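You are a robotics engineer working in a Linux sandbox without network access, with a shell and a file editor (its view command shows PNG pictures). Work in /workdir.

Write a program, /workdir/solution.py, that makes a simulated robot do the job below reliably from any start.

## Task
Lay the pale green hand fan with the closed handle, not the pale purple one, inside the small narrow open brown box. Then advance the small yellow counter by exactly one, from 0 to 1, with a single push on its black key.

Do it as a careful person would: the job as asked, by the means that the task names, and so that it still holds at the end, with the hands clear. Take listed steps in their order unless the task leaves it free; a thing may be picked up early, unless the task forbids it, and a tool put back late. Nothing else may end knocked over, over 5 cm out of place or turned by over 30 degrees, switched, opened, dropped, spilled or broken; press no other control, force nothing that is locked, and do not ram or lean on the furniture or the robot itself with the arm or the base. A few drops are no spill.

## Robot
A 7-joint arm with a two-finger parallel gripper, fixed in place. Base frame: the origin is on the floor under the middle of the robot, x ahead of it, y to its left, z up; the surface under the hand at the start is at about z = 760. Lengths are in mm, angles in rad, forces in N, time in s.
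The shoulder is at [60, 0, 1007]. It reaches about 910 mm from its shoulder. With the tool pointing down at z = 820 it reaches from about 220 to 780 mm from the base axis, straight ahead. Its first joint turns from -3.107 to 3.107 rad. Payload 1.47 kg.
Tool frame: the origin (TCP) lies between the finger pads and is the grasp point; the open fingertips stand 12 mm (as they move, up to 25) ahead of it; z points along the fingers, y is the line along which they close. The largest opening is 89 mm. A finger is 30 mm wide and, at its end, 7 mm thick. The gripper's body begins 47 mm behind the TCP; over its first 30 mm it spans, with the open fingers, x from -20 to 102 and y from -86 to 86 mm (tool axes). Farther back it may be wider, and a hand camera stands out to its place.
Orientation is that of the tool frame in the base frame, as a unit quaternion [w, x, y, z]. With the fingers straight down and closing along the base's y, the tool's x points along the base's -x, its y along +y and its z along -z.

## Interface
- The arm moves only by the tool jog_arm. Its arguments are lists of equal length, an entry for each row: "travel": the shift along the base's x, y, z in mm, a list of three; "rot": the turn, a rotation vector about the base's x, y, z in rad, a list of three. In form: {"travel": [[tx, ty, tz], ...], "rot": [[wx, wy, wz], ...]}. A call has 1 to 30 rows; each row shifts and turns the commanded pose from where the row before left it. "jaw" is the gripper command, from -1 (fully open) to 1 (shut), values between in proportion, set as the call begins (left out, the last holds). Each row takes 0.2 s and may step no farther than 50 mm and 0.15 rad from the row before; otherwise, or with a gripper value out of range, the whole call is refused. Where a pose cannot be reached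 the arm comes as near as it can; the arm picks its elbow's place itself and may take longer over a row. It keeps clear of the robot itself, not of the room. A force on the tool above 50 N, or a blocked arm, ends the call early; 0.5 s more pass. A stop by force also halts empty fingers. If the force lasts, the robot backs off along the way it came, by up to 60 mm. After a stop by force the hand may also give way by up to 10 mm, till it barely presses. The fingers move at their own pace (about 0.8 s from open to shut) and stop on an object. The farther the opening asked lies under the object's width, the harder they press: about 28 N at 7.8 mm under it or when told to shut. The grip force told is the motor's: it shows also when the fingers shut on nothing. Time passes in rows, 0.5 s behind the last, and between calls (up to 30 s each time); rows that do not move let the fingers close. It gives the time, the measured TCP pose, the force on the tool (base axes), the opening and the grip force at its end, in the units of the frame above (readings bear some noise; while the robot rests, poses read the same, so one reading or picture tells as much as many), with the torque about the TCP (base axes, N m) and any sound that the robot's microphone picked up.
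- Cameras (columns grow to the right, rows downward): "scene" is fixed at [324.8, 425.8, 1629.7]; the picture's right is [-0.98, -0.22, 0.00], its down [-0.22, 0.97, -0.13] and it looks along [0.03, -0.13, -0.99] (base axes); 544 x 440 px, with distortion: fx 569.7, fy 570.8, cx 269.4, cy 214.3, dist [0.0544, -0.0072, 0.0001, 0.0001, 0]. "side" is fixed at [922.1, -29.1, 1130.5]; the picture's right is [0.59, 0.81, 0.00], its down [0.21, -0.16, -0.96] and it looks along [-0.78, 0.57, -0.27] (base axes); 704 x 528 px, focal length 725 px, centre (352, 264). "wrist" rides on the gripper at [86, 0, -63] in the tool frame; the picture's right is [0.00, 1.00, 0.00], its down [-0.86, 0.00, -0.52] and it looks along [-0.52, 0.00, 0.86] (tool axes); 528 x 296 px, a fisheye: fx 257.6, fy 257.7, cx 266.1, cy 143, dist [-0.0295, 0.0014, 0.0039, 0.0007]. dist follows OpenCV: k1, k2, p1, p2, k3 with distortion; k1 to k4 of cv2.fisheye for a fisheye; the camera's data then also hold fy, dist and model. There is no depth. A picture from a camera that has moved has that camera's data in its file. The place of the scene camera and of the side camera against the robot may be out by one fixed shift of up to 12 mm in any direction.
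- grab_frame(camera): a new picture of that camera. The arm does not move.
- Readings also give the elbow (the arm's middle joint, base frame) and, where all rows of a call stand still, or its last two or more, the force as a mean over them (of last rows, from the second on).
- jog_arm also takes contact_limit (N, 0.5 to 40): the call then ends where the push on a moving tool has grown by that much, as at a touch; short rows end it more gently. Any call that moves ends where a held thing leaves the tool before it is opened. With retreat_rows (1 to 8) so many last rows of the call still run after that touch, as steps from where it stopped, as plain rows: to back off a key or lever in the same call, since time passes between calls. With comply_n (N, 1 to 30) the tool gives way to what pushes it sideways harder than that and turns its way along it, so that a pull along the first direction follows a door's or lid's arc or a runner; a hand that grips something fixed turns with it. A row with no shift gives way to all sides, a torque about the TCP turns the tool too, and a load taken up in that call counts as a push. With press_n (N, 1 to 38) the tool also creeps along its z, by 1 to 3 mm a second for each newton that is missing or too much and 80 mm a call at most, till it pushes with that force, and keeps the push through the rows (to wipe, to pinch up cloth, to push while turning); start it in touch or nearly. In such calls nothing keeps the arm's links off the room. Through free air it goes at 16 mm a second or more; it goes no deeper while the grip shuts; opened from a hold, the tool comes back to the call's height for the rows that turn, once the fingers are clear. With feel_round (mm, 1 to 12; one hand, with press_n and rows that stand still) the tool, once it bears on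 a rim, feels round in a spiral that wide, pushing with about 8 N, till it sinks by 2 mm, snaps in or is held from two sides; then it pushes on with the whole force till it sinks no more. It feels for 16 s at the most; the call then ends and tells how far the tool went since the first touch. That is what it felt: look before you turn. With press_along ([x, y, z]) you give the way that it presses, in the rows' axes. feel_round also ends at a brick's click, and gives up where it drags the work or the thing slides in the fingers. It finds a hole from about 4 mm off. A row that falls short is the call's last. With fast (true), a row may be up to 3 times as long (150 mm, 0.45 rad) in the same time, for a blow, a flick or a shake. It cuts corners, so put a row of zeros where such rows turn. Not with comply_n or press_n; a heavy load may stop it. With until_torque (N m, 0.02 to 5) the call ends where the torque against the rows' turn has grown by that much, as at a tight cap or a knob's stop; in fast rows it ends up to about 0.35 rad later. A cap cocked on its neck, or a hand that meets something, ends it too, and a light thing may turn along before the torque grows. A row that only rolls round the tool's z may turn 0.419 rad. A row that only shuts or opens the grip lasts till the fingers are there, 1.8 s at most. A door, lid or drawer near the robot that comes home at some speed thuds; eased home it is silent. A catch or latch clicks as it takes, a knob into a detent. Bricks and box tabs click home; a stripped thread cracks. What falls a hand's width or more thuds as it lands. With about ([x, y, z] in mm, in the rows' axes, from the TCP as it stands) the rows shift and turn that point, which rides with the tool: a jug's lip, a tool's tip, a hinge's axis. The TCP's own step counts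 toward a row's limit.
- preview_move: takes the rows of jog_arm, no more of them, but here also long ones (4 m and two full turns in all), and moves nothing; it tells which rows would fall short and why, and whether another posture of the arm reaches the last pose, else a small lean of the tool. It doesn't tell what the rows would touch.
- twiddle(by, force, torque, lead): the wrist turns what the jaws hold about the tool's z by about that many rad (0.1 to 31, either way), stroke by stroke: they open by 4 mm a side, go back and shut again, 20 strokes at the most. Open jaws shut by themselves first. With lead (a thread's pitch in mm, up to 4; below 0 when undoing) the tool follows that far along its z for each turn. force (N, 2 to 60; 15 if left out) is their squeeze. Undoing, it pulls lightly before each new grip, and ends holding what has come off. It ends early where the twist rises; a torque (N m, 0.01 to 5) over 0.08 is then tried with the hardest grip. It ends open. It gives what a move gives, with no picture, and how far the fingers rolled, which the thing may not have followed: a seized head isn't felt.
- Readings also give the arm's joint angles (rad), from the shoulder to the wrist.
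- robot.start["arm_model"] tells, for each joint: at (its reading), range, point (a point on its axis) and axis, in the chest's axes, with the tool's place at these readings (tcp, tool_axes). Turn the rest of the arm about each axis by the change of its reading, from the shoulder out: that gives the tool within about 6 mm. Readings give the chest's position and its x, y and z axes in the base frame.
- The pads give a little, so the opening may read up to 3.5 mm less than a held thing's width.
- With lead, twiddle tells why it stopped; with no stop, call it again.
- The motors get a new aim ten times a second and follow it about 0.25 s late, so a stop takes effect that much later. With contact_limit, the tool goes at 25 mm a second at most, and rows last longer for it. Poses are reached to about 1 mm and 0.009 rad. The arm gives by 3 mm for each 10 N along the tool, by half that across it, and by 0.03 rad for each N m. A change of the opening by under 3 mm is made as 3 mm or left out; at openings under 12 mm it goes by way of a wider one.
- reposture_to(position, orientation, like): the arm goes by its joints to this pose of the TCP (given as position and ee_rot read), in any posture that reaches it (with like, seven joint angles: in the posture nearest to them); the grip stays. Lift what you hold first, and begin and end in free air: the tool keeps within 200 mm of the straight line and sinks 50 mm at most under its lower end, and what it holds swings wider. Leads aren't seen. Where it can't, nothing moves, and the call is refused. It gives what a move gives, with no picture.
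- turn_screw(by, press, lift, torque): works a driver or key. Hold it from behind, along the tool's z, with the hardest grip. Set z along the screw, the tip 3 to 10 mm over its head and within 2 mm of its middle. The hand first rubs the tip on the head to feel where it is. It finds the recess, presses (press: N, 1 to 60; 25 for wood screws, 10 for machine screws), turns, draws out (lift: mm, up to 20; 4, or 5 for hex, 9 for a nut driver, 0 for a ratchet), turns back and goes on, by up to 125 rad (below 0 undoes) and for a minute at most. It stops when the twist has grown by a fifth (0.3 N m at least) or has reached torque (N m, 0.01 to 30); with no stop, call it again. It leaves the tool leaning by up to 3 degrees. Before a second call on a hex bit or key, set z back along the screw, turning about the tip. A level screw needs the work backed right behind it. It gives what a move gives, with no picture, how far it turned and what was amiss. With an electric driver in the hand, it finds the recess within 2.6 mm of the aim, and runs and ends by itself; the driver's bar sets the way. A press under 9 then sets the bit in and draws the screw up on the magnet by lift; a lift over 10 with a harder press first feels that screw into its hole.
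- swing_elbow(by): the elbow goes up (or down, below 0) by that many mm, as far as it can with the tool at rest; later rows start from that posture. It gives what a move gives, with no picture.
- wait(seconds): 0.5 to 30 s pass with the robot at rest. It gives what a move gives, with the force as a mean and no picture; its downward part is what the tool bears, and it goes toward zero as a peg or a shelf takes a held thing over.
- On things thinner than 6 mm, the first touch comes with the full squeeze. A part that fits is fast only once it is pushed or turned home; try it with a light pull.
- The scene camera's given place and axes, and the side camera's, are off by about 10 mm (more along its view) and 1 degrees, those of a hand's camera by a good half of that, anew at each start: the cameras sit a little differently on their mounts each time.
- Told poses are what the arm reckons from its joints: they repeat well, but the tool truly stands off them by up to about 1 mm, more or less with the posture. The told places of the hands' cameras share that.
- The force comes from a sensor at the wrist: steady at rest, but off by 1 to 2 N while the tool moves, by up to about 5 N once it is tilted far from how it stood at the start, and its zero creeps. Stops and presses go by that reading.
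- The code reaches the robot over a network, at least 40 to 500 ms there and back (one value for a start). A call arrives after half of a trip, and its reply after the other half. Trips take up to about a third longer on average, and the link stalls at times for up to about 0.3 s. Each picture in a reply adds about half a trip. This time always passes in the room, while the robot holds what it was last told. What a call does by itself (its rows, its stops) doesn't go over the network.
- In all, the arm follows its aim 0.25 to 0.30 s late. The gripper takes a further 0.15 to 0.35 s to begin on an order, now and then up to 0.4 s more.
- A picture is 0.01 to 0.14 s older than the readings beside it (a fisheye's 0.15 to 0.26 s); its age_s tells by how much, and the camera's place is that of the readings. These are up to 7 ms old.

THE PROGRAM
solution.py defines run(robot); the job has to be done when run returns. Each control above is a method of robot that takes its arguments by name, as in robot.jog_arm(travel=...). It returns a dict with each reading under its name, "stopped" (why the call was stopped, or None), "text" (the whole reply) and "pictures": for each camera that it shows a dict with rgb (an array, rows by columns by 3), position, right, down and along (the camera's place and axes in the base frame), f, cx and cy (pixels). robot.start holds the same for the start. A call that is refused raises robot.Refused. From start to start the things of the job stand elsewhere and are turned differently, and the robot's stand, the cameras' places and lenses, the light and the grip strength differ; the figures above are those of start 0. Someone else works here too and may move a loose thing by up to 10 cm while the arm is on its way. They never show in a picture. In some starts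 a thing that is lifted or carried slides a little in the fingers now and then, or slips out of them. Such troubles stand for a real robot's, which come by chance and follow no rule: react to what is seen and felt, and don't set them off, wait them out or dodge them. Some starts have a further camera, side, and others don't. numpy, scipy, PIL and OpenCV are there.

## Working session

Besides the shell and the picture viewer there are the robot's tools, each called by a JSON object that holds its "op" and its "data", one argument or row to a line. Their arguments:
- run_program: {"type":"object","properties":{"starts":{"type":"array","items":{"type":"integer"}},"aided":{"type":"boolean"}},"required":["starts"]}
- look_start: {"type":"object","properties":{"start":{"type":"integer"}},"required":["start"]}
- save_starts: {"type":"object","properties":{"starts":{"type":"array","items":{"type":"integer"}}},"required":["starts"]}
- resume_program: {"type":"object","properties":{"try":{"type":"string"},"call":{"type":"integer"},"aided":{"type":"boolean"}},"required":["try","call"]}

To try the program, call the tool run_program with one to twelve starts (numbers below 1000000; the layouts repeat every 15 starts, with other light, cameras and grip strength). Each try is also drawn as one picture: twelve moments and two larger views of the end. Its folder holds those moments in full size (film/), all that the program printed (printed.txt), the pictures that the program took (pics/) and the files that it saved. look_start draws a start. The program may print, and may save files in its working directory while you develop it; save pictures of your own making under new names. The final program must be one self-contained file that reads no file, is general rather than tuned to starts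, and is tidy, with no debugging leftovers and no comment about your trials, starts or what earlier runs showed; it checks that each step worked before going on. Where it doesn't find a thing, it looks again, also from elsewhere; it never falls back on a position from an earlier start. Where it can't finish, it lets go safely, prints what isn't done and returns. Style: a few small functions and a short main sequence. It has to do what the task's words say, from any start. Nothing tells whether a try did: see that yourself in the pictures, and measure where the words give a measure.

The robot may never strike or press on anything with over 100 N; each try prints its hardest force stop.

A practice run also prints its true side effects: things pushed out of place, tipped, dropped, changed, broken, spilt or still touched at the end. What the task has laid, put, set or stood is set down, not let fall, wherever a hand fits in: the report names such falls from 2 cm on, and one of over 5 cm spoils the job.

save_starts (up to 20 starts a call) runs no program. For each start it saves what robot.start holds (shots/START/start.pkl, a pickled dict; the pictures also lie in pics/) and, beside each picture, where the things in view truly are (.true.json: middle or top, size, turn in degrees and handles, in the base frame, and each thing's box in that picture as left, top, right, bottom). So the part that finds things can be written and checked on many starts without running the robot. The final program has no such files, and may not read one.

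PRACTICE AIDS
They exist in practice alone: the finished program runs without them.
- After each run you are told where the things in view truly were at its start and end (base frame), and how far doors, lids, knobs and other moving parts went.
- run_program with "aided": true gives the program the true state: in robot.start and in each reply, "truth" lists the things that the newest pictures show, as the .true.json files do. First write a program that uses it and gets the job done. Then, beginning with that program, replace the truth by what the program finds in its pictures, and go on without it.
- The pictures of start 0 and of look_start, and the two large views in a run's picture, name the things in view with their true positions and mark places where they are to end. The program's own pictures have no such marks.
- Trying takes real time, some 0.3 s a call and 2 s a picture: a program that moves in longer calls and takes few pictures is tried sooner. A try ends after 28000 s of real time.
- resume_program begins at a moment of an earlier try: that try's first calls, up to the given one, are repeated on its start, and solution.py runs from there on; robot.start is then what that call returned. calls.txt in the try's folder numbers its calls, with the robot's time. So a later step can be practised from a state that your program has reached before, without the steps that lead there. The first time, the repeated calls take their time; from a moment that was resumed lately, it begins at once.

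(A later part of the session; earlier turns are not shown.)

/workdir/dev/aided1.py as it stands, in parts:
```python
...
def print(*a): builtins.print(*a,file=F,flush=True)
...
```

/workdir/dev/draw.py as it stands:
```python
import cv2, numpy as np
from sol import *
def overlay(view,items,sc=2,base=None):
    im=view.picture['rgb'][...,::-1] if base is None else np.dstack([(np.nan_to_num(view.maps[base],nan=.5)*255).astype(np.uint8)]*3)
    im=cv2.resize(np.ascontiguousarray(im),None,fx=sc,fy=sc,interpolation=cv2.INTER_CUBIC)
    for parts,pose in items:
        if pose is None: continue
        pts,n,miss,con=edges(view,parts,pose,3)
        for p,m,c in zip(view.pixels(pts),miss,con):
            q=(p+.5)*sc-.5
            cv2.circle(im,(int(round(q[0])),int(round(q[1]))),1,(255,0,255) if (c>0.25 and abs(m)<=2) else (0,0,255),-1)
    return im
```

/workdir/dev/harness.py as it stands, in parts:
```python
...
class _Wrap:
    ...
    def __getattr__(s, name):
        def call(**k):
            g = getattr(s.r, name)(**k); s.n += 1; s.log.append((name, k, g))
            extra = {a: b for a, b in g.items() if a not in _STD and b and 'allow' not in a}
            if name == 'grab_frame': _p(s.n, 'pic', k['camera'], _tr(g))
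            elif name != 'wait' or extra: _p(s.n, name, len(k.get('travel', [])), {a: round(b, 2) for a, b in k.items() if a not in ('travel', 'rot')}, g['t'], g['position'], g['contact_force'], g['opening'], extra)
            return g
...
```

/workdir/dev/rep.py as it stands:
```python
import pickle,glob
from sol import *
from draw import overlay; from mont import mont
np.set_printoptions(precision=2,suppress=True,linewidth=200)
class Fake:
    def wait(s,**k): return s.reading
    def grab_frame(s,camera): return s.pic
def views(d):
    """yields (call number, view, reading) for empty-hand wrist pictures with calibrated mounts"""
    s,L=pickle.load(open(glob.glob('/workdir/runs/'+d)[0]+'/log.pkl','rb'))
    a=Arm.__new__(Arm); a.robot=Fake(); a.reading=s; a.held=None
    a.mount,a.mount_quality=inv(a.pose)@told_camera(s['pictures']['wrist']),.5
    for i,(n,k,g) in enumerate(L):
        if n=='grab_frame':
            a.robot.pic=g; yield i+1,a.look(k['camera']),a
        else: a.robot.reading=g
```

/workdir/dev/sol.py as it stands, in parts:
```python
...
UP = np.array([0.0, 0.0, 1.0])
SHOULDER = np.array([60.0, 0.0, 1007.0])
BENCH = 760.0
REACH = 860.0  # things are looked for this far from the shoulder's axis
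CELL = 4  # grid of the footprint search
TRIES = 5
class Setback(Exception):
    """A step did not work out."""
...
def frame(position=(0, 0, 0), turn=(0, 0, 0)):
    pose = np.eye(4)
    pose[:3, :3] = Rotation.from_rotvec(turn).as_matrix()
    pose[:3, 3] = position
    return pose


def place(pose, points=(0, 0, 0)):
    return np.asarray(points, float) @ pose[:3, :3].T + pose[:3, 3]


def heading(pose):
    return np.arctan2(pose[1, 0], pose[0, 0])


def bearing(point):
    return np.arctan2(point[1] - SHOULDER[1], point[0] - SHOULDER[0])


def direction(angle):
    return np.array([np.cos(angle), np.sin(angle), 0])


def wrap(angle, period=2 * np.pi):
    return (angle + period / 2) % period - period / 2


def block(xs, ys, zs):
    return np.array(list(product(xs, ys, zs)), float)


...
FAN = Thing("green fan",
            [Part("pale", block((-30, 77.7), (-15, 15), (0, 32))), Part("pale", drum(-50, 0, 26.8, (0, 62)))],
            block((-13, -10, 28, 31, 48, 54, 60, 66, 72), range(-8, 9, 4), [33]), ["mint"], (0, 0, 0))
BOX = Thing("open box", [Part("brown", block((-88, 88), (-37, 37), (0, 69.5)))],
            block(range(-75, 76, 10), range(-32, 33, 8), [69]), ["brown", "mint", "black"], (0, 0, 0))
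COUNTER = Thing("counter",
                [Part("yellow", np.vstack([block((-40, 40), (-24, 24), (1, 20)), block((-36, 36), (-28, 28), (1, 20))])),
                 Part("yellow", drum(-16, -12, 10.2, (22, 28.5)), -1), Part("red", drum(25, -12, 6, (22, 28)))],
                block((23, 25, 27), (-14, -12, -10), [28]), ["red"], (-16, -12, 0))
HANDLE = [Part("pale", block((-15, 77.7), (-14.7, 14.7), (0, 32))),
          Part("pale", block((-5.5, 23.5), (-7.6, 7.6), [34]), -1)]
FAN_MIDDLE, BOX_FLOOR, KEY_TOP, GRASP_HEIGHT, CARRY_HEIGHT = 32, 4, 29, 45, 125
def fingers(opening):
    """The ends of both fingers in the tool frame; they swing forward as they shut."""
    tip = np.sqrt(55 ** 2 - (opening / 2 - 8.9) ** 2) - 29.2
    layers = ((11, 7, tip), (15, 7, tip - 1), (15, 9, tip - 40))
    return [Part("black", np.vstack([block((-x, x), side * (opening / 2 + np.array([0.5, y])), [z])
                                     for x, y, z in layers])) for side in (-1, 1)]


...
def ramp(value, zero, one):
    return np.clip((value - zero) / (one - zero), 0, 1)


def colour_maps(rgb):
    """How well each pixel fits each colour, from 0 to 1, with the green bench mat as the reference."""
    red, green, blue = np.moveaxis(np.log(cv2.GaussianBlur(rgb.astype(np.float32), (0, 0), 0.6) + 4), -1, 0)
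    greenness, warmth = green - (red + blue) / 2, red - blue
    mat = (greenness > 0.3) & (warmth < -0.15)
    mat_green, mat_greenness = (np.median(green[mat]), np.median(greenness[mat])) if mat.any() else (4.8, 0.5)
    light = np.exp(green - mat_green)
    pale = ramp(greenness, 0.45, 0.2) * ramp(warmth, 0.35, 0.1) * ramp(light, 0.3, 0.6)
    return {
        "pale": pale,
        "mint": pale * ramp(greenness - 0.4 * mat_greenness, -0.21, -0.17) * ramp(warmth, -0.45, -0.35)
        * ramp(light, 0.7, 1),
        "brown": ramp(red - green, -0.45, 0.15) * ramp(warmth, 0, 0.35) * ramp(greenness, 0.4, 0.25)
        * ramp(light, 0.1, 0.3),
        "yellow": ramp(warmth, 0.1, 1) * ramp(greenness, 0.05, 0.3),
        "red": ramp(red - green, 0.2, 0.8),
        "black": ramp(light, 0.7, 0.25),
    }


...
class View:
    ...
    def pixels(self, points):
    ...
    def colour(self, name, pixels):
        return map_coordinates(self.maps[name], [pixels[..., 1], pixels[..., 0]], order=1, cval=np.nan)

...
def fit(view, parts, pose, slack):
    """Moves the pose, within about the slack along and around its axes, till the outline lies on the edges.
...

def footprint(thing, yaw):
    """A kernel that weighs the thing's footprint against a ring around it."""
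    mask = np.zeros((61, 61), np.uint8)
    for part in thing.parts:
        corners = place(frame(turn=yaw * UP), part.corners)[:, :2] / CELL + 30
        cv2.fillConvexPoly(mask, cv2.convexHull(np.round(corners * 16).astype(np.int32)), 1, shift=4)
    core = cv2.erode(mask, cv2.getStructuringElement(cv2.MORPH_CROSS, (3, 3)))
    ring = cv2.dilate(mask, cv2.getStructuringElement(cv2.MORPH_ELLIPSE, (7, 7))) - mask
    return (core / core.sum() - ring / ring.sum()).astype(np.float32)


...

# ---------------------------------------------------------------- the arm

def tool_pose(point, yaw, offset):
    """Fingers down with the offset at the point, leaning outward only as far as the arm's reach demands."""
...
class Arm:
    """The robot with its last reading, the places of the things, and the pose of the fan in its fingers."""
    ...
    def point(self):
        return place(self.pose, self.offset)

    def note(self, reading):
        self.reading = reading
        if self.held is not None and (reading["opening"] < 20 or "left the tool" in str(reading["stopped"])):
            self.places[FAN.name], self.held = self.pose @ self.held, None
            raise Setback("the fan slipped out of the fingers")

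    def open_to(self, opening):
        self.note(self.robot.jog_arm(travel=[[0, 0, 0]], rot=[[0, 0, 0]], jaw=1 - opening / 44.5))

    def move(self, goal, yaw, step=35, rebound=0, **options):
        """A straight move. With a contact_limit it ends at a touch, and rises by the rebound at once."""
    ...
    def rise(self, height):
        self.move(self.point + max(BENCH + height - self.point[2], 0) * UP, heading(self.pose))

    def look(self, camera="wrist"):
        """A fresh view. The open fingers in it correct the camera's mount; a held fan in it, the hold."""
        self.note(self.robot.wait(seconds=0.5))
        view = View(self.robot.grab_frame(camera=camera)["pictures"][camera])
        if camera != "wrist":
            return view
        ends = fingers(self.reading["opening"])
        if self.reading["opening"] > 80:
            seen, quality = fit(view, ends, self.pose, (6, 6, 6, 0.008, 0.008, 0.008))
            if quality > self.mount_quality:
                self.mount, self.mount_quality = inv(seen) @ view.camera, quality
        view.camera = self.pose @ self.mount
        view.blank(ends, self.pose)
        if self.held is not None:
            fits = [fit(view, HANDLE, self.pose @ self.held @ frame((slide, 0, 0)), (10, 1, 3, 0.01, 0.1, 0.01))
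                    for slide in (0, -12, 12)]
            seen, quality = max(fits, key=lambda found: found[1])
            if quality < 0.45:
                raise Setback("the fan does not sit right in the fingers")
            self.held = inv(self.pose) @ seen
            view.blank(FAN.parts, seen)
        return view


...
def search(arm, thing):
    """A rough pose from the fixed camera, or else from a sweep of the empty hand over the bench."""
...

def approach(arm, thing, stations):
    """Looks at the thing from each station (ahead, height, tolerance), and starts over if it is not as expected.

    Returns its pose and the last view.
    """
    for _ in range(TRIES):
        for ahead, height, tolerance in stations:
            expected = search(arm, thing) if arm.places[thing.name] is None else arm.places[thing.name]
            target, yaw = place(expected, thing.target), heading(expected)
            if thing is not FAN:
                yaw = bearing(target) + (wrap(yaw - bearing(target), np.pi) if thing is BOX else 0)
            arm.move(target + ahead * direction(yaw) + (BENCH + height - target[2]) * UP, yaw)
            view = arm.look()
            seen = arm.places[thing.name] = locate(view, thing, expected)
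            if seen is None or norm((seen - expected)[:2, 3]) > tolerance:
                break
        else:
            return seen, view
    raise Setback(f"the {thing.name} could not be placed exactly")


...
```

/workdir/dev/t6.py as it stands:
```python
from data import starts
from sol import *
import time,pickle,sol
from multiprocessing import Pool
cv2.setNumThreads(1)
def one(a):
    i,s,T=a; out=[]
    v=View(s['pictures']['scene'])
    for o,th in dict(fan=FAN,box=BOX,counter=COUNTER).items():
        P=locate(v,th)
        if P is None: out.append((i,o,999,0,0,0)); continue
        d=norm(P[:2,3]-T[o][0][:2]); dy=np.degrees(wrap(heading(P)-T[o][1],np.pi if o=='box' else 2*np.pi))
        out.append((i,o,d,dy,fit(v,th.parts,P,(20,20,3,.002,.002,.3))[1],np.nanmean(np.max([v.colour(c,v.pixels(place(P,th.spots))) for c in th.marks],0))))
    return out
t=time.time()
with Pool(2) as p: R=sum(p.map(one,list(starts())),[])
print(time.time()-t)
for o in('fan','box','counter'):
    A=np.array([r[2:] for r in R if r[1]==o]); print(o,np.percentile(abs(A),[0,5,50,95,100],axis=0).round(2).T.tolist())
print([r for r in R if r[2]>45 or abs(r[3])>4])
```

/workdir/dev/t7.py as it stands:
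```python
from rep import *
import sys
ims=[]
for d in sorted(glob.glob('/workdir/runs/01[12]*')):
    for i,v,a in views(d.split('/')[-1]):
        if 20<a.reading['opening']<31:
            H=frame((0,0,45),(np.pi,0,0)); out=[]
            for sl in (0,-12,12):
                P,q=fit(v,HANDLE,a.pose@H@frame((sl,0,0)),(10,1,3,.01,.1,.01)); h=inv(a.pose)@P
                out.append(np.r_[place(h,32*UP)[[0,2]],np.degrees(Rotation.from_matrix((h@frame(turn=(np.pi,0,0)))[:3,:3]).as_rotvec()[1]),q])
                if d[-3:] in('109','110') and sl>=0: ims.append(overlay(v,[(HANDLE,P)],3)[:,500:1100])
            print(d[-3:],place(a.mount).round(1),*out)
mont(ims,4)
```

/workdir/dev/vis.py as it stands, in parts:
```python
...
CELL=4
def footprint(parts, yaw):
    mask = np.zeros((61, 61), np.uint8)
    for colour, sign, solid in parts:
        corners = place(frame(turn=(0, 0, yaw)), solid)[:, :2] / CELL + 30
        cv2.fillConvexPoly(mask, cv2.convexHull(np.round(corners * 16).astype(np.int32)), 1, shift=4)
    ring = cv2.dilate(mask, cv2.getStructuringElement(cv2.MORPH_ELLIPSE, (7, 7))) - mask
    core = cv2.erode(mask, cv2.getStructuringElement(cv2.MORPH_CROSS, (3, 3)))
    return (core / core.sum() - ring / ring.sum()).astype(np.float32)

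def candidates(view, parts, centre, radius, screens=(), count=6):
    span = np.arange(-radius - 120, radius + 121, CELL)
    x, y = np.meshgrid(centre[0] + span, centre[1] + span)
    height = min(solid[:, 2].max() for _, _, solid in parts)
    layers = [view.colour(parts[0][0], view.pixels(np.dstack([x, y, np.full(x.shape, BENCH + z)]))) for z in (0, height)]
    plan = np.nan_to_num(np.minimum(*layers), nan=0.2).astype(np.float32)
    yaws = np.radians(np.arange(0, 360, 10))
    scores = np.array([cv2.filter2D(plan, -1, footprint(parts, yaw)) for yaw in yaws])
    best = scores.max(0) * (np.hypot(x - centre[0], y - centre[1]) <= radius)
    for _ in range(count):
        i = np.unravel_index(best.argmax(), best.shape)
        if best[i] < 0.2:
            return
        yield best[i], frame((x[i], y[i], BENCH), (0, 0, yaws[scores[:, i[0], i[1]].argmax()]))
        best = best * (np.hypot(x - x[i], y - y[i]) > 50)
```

View /workdir/dev/m.png

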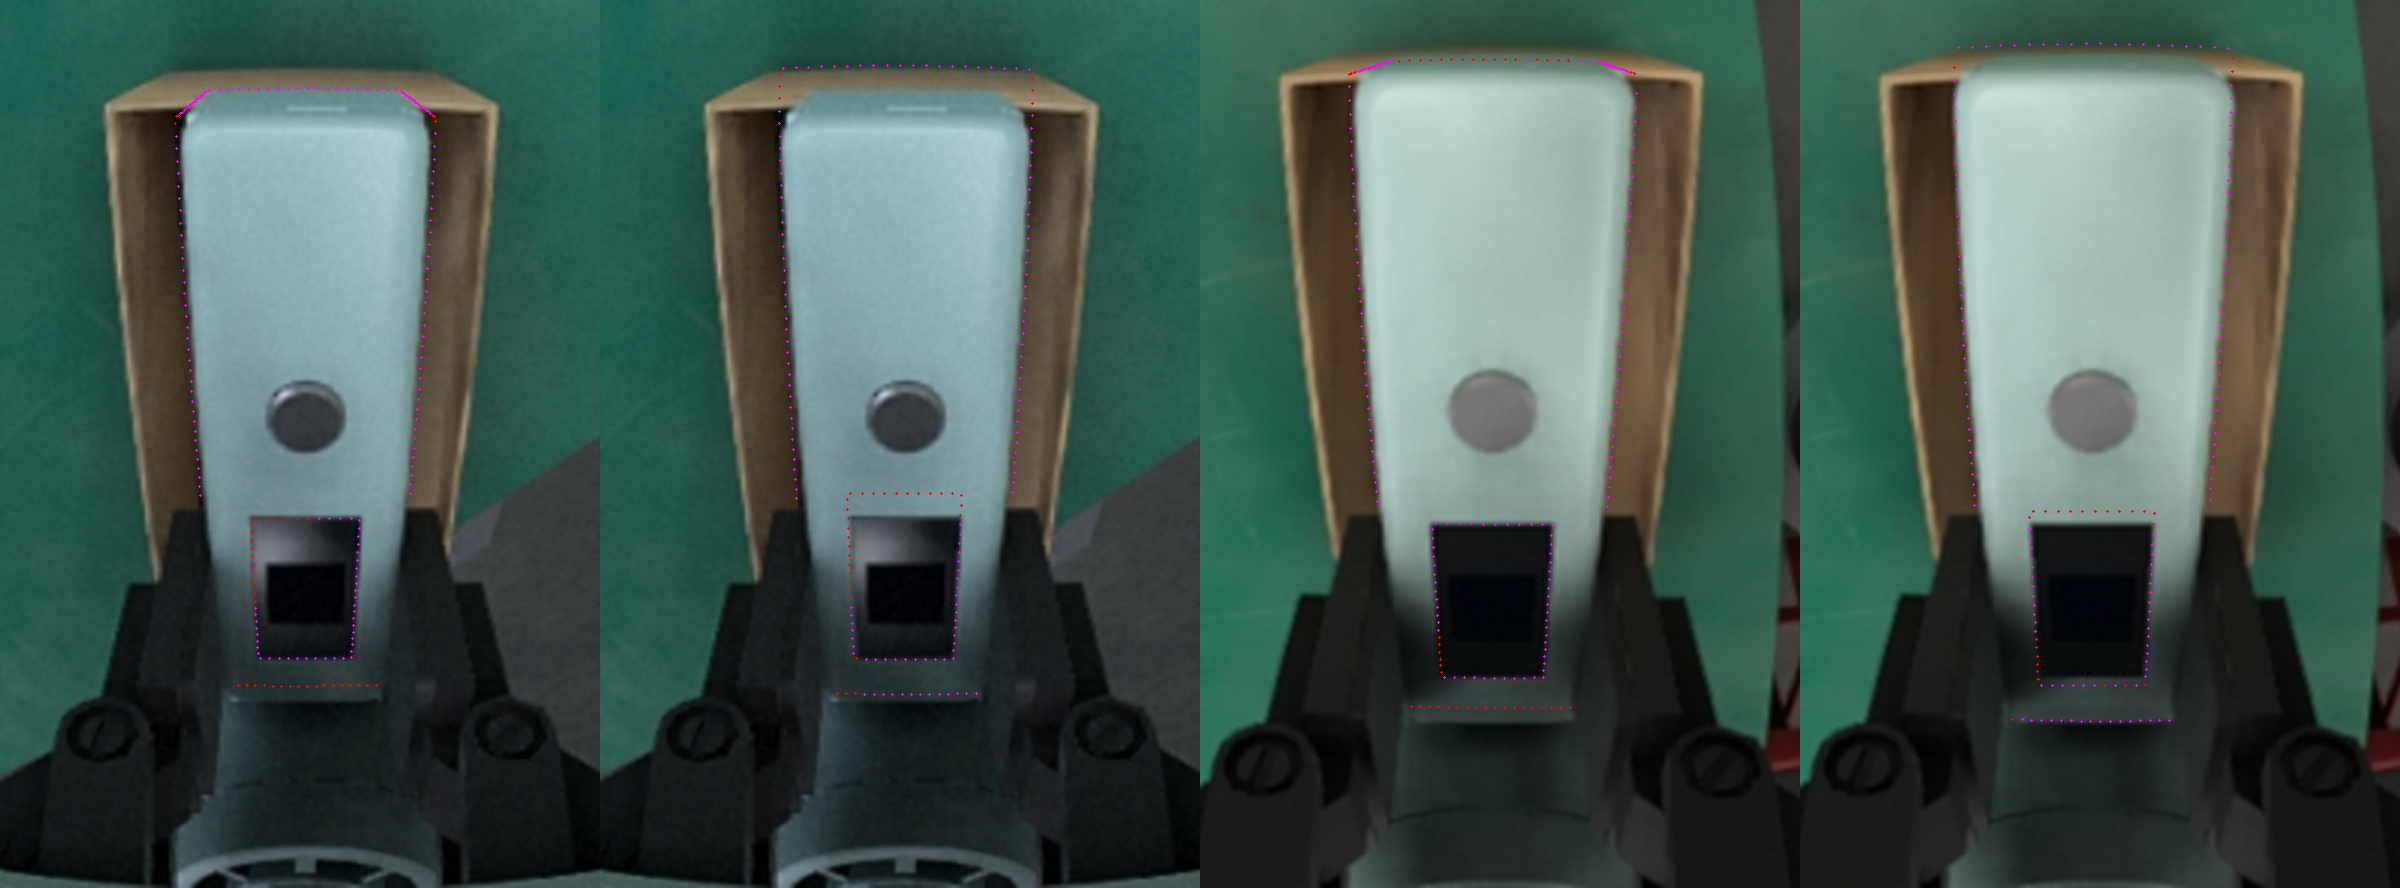

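```bash
cd /workdir/dev; python - <<'EOF'
s=open('sol.py').read()
def sub(a,b):
    global s
    assert s.count(a)==1,(s.count(a),a); s=s.replace(a,b)
def between(a,b,new):
    global s
    i=s.index(a); j=s.index(b,i) if b else len(s); s=s[:i]+new+s[j:]
sub('''ramp(light, 0.3, 0.6)
    return {''','''ramp(light, 0.3, 0.6)
    pale = cv2.morphologyEx(pale, cv2.MORPH_OPEN, np.ones((3, 3)))  # seams between brown and green look pale
    return {''')
sub("block((-15, 77.7), (-14.7, 14.7), (0, 32))","block((-17, 77.2), (-14.7, 14.7), (0, 32))")
between("def footprint(","# ---------------------------------------------------------------- the arm",'''def footprint(parts, yaw):
    mask = np.zeros((61, 61), np.uint8)
    for part in parts:
        corners = place(frame(turn=yaw * UP), part.corners)[:, :2] / CELL + 30
        cv2.fillConvexPoly(mask, cv2.convexHull(np.round(corners * 16).astype(np.int32)), 1, shift=4)
    return mask


def guesses(view, thing, centre, radius):
    """Upright poses within the radius at which the thing's tops show its colour and the bench around does not."""
    span = np.arange(-radius - 120, radius + 121, CELL)
    x, y = np.meshgrid(centre[0] + span, centre[1] + span)
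    body = [part for part in thing.parts if part.colour == thing.parts[0].colour and part.sign > 0]
    layers = np.nan_to_num([view.colour(body[0].colour, view.pixels(np.dstack([x, y, np.full(x.shape, BENCH + z)])))
                            for z in [part.corners[:, 2].max() for part in body] + [0]], nan=0.5)

    def score(yaw):
        cores = [cv2.erode(footprint([part], yaw), cv2.getStructuringElement(cv2.MORPH_CROSS, (3, 3))) for part in body]
        ring = cv2.dilate(footprint(body, yaw), np.ones((5, 5))) - footprint(body, yaw)
        return (sum(cv2.filter2D(layer, -1, core / np.sum(cores)) for layer, core in zip(layers, cores))
                - cv2.filter2D(layers.min(0), -1, ring / ring.sum()))

    yaws = np.radians(np.arange(0, 360, 10))
    scores = np.array([score(yaw) for yaw in yaws])
    best = scores.max(0) * (np.hypot(x - centre[0], y - centre[1]) <= radius)
    for _ in range(12):
        cell = np.unravel_index(best.argmax(), best.shape)
        if best[cell] < 0.3:
            return
        yield frame((x[cell], y[cell], BENCH), yaws[scores[:, cell[0], cell[1]].argmax()] * UP)
        best *= np.hypot(x - x[cell], y - y[cell]) > 35


def locate(view, thing, near=None):
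    """The thing's pose, looked for around an earlier pose or else everywhere in reach; None if not seen."""
    if near is None:
        starts = guesses(view, thing, SHOULDER, REACH)
    else:
        starts = [frame((*near[:2, 3], BENCH), heading(near) * UP), *guesses(view, thing, place(near), 160)]
    best, needed = None, 0.6
    for start, turn in product(starts, (0, np.pi)):
        pose, quality = fit(view, thing.parts, start @ frame(turn=turn * UP), (20, 20, 3, 0.002, 0.002, 0.3))
        marked = np.max([view.colour(c, view.pixels(place(pose, thing.spots))) for c in thing.marks], 0)
        counted = len(marked) if near is None else max(np.isfinite(marked).sum(), 4)
        if quality > needed and np.nansum(marked) > 0.75 * counted:
            best, needed = pose, quality + 0.03
    return best


''')
sub('''    def open_to(self, opening):''','''    def raise_elbow(self):
        """Faces outward with the elbow up, which keeps all joints far from their ends over the bench."""
        angle = bearing(self.point)
        pose = tool_pose(SHOULDER + 520 * direction(angle) + 50 * UP, angle, self.offset)
        orientation = np.roll(Rotation.from_matrix(pose[:3, :3]).as_quat(), 1)
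        self.note(self.robot.reposture_to(position=place(pose).tolist(), orientation=orientation.tolist(),
                                          like=[angle, 0.2, 0, 1.6, 0, 1.3, 0]))

    def open_to(self, opening):''')
between("            fits = [fit(view, HANDLE","            self.held = inv","""            slack = (10, 1, 3, 0.01, 0.1, 0.01)
            fits = [fit(view, HANDLE, self.pose @ self.held @ frame((slide, 0, 0)), slack) for slide in (0, -12, 12)]
            seen, quality = max(fits, key=lambda found: found[1] + 0.1 * (found is fits[0]))
            if quality < 0.45:
                raise Setback("the fan does not sit right in the fingers")
""")
between("def approach(",None,'''def observe(arm, thing, ahead, height, tolerance):
    """The thing's pose, seen from over it. The hand follows it till it is within the tolerance of the last place."""
    for _ in range(TRIES):
        expected = search(arm, thing) if arm.places[thing.name] is None else arm.places[thing.name]
        target, yaw = place(expected, thing.target), heading(expected)
        if thing is not FAN:
            yaw = bearing(target) + (wrap(yaw - bearing(target), np.pi) if thing is BOX else 0)
        arm.move(target + ahead * direction(yaw) + (BENCH + height - target[2]) * UP, yaw)
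        seen = arm.places[thing.name] = locate(arm.look(), thing, expected)
        if seen is not None and norm((seen - expected)[:2, 3]) < tolerance:
            return seen
    raise Setback(f"the {thing.name} could not be placed exactly")


def is_packed(arm):
    """Looks at the box and at the fan: does the fan lie on the box's floor?"""
    arm.open_to(89)
    box = observe(arm, BOX, 20, 170, 40)
    inside = inv(box) @ observe(arm, FAN, 20, 160, 40)
    return norm(place(inside)) < 22 and abs(wrap(heading(inside), np.pi)) < 0.25


def pick_up(arm):
    """Takes the fan by the top of its handle, so that later the hand stays above the box's rim."""
    fan = observe(arm, FAN, 0, 95, 8)
    grasp = np.r_[fan[:2, 3], BENCH + GRASP_HEIGHT]
    arm.move(grasp + 50 * UP, heading(fan))
    arm.open_to(44)
    arm.move(grasp, heading(fan), contact_limit=6)
    if arm.point[2] > grasp[2] + 8:
        raise Setback("the fingers met something above the fan")
    arm.open_to(0)
    if not 25 < arm.reading["opening"] < 33:
        arm.open_to(44)
        raise Setback("the fingers missed the fan's handle")
    arm.held = inv(arm.pose) @ frame(grasp - GRASP_HEIGHT * UP, heading(fan) * UP)
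    arm.rise(CARRY_HEIGHT)


def lower(arm, spot, floor, force):
    """Lowers the held fan in line with the spot till it touches. Tells whether it came down to the floor."""
    yaw = heading(arm.pose) + wrap(heading(spot) - heading(arm.pose), np.pi)
    rest = np.r_[spot[:2, 3], BENCH + floor + FAN_MIDDLE]
    arm.move(np.r_[rest[:2], arm.point[2]], yaw)
    arm.move(rest - 8 * UP, yaw, step=15, contact_limit=force)
    return arm.point[2] < rest[2] + 15


def release(arm):
    arm.places[FAN.name], arm.held = arm.pose @ arm.held, None
    arm.open_to(35)


def lay_in_box(arm):
    box = observe(arm, BOX, 15, CARRY_HEIGHT, 8)
    if not lower(arm, box, BOX_FLOOR, 3):
        raise Setback("the fan met something on its way into the box")
    release(arm)


def clear(arm):
    """Ends with an empty hand above the things; a fan still held is set down where it was picked up."""
    try:
        if arm.held is not None:
            arm.rise(CARRY_HEIGHT)
            lower(arm, arm.places[FAN.name], 0, 5)
            release(arm)
        arm.rise(160)
    except Setback as reason:
        print("While clearing the hand:", reason)


def pack_fan(arm):
    attempts = 0
    while not is_packed(arm):
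        attempts += 1
        if attempts > 12:
            raise Setback("the fan does not lie in the box")
        try:
            pick_up(arm)
            lay_in_box(arm)
        except Setback as reason:
            print("Trying again:", reason)
        clear(arm)


def count_one(arm):
    """Pushes the black key once; it only pushes anew if the counter was moved away from under the fingers."""
    arm.move(arm.point - 100 * direction(bearing(arm.point)), heading(arm.pose))  # clear of the tall things behind
    pushed = None
    for _ in range(TRIES):
        observe(arm, COUNTER, 15, 140, 40)
        key = np.r_[place(observe(arm, COUNTER, 0, 95, 8), COUNTER.target)[:2], BENCH + KEY_TOP]
        if pushed is not None and norm(key - pushed) < 10:
            break
        arm.move(key + 66 * UP, heading(arm.pose))
        arm.open_to(0)
        arm.move(key + 11 * UP, heading(arm.pose), step=2, rebound=20, contact_limit=5)
        if "click" in str(arm.reading.get("heard")):
            return
        pushed = key
        clear(arm)
        arm.open_to(89)
    raise Setback("the key gave no click, so the count is not sure")


def run(robot):
    arm = Arm(robot)
    left = ["lay the fan in the box", "advance the counter"]
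    try:
        arm.raise_elbow()
        for step in (pack_fan, count_one):
            step(arm)
            left.pop(0)
    except (Setback, robot.Refused) as reason:
        print(f"Not done: {'; '.join(left)} ({reason}).")
    clear(arm)
''')
open('sol.py','w').write(s)
s=open('harness.py').read()
s=s.replace("{a: round(b, 2) for a, b in k.items() if a not in ('travel', 'rot')}","{a: np.round(b, 2).tolist() for a, b in k.items() if a not in ('travel', 'rot')}")
open('harness.py','w').write(s)
EOF
cat > t8.py <<'EOF'
from rep import *
# every wrist picture: locate fan w/o a good prior
for d in sorted(glob.glob('/workdir/runs/01[12]*')):
    out=[]
    for i,v,a in views(d.split('/')[-1]):
        if a.reading['opening']>80 and a.point[2]>890 and len(out)<9:
            near=frame(a.point+[40,30,0],1.0*UP)
            P=locate(v,FAN,near); out.append('-' if P is None else '%.2f'%fit(v,FAN.parts,P,(20,20,3,.002,.002,.3))[1])
    print(d[-3:],*out)
EOF
python t7.py; python t8.py & OMP_NUM_THREADS=1 python t6.py; wait
```

```text
rt0 [ 91.5  -3.1 -58. ] [ 1.39 14.62 -0.68  0.77] [ 1.41 14.44 -0.84  0.78] [ 1.38 14.56 -0.71  0.78]
t14 [ 89.9  -0.2 -57.5] [ 0.5  12.21 -1.04  0.9 ] [ 0.47 12.24 -1.    0.94] [ 0.47 12.24 -0.98  0.89]
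t15 [ 87.8  -5.1 -66.7] [ 0.58 13.43 -0.94  0.77] [ 0.69 12.9  -1.37  0.77] [ 0.64 12.89 -1.26  0.79]
100 [ 84.8  -0.8 -50. ] [ 1.3  13.06 -2.1   0.83] [ 1.32 13.03 -2.15  0.83] [ 1.34 13.02 -2.16  0.83]
101 [ 85.4   1.2 -68.6] [-0.28 13.55 -0.76  0.82] [-0.28 13.56 -0.74  0.82] [-0.29 13.6  -0.68  0.82]
103 [ 90.3  -0.3 -69.4] [ 0.84 12.47 -1.96  0.85] [ 0.86 12.46 -2.05  0.86] [ 0.89 12.36 -2.03  0.85]
104 [ 92.4  -2.6 -63.2] [ 1.07 12.07 -2.23  0.95] [ 1.09 12.06 -2.33  0.95] [ 1.1  12.06 -2.27  0.95]
105 [ 84.   -1.3 -69.3] [-0.07 14.3   0.13  0.71] [-0.08 14.42  0.16  0.7 ] [ 2.92 11.   -4.21  0.78]
106 [ 87.7   1.7 -60.1] [ 0.59 13.2  -0.59  0.88] [ 0.6  13.17 -0.64  0.92] [ 0.59 13.21 -0.58  0.87]
107 [ 90.3   1.2 -62.3] [ 1.05 13.4  -0.42  0.81] [ 1.1  13.3  -0.59  0.82] [ 1.05 13.45 -0.38  0.8 ]
108 [ 88.   -1.9 -67.2] [-0.23 13.75 -0.54  0.83] [-0.28 13.73 -0.47  0.83] [-0.23 13.67 -0.53  0.83]
109 [ 90.2  -0.9 -74.6] [ 1.62 11.9  -1.15  0.87] [ 1.6  11.96 -1.11  0.87] [ 1.62 11.8  -1.16  0.86]
110 [ 84.6   1.  -65.1] [ 1.85 11.55 -3.67  0.85] [ 1.91 11.42 -3.75  0.85] [ 1.83 11.59 -3.55  0.85]
111 [ 89.3  -2.8 -61.2] [ 1.74 13.94 -0.81  0.82] [ 1.74 13.87 -0.87  0.82] [ 1.75 13.9  -0.84  0.82]
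rt0 0.71 1.00 1.00 -
t14 - 1.00 0.94 -
t15 0.78 1.00 0.95 -
100 - 0.99 1.00 -
101 - 1.00 0.94 0.91 0.96 0.91 0.95 0.91 0.94
102 - 0.96 - - - - -
103 - 1.00 0.95 0.91 0.97 0.90 0.96 0.90 0.96
104 - 1.00 0.90 0.88 0.92 0.88 0.91 0.88 0.92
105 1.00 0.96 1.00 0.94 0.98 0.94 0.99 0.95 0.95
106 - 1.00 0.99 -
107 - 0.99 0.99 -
108 0.76 1.00 0.98 -
109 - 1.00 0.77 -
110 - 1.00 0.94 0.90 0.93 0.91 0.93 0.91 0.93
111 - 1.00 - 1.00 0.96 -
141.42376565933228
fan [[1.35, 3.43, 13.22, 28.73, 36.71], [0.02, 0.11, 0.53, 1.44, 2.16], [0.72, 0.75, 0.94, 1.0, 1.0], [0.96, 1.0, 1.0, 1.0, 1.0]]
box [[1.79, 3.17, 13.25, 28.41, 34.06], [0.01, 0.05, 0.44, 1.13, 2.46], [0.73, 0.81, 1.0, 1.0, 1.0], [0.91, 0.98, 1.0, 1.0, 1.0]]
counter [[0.85, 2.86, 14.0, 30.04, 37.58], [0.0, 0.06, 0.44, 1.55, 2.51], [0.95, 0.99, 1.0, 1.0, 1.0], [0.84, 0.88, 1.0, 1.0, 1.0]]
[]
```

```bash
cd /workdir/dev; sed -i 's/block((-17, 77.2), (-14.7, 14.7), (0, 32))/block((-17, 77.7), (-14.7, 14.7), (0, 32))/' sol.py; python t7.py | cut -c1-60; cat sol.py harness.py > ../solution.py
```

```text
rt0 [ 91.5  -3.1 -58. ] [ 0.89 14.49 -0.74  0.82] [ 0.9  14.
t14 [ 89.9  -0.2 -57.5] [-0.15 12.58 -0.62  0.97] [-0.15 12.
t15 [ 87.8  -5.1 -66.7] [ 0.03 13.24 -0.86  0.82] [ 0.06 13.
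100 [ 84.8  -0.8 -50. ] [ 0.73 13.34 -1.78  0.88] [ 0.74 13.
101 [ 85.4   1.2 -68.6] [-1.03 14.04  0.01  0.82] [-1.03 14.
103 [ 90.3  -0.3 -69.4] [ 0.27 12.89 -1.61  0.86] [ 0.25 12.
104 [ 92.4  -2.6 -63.2] [ 0.36 12.33 -1.8   0.98] [ 0.38 12.
105 [ 84.   -1.3 -69.3] [-0.67 14.13  0.29  0.75] [-0.66 14.
106 [ 87.7   1.7 -60.1] [ 0.01 13.44 -0.35  0.91] [ 0.01 13.
107 [ 90.3   1.2 -62.3] [ 0.48 13.74 -0.04  0.82] [ 0.48 13.
108 [ 88.   -1.9 -67.2] [-0.9  14.16  0.03  0.84] [-0.89 14.
109 [ 90.2  -0.9 -74.6] [ 1.01 12.21 -0.83  0.88] [ 0.96 12.
110 [ 84.6   1.  -65.1] [ 1.1  12.   -2.77  0.87] [ 1.15 11.
111 [ 89.3  -2.8 -61.2] [ 1.06 14.26 -0.38  0.82] [ 1.07 14.
```

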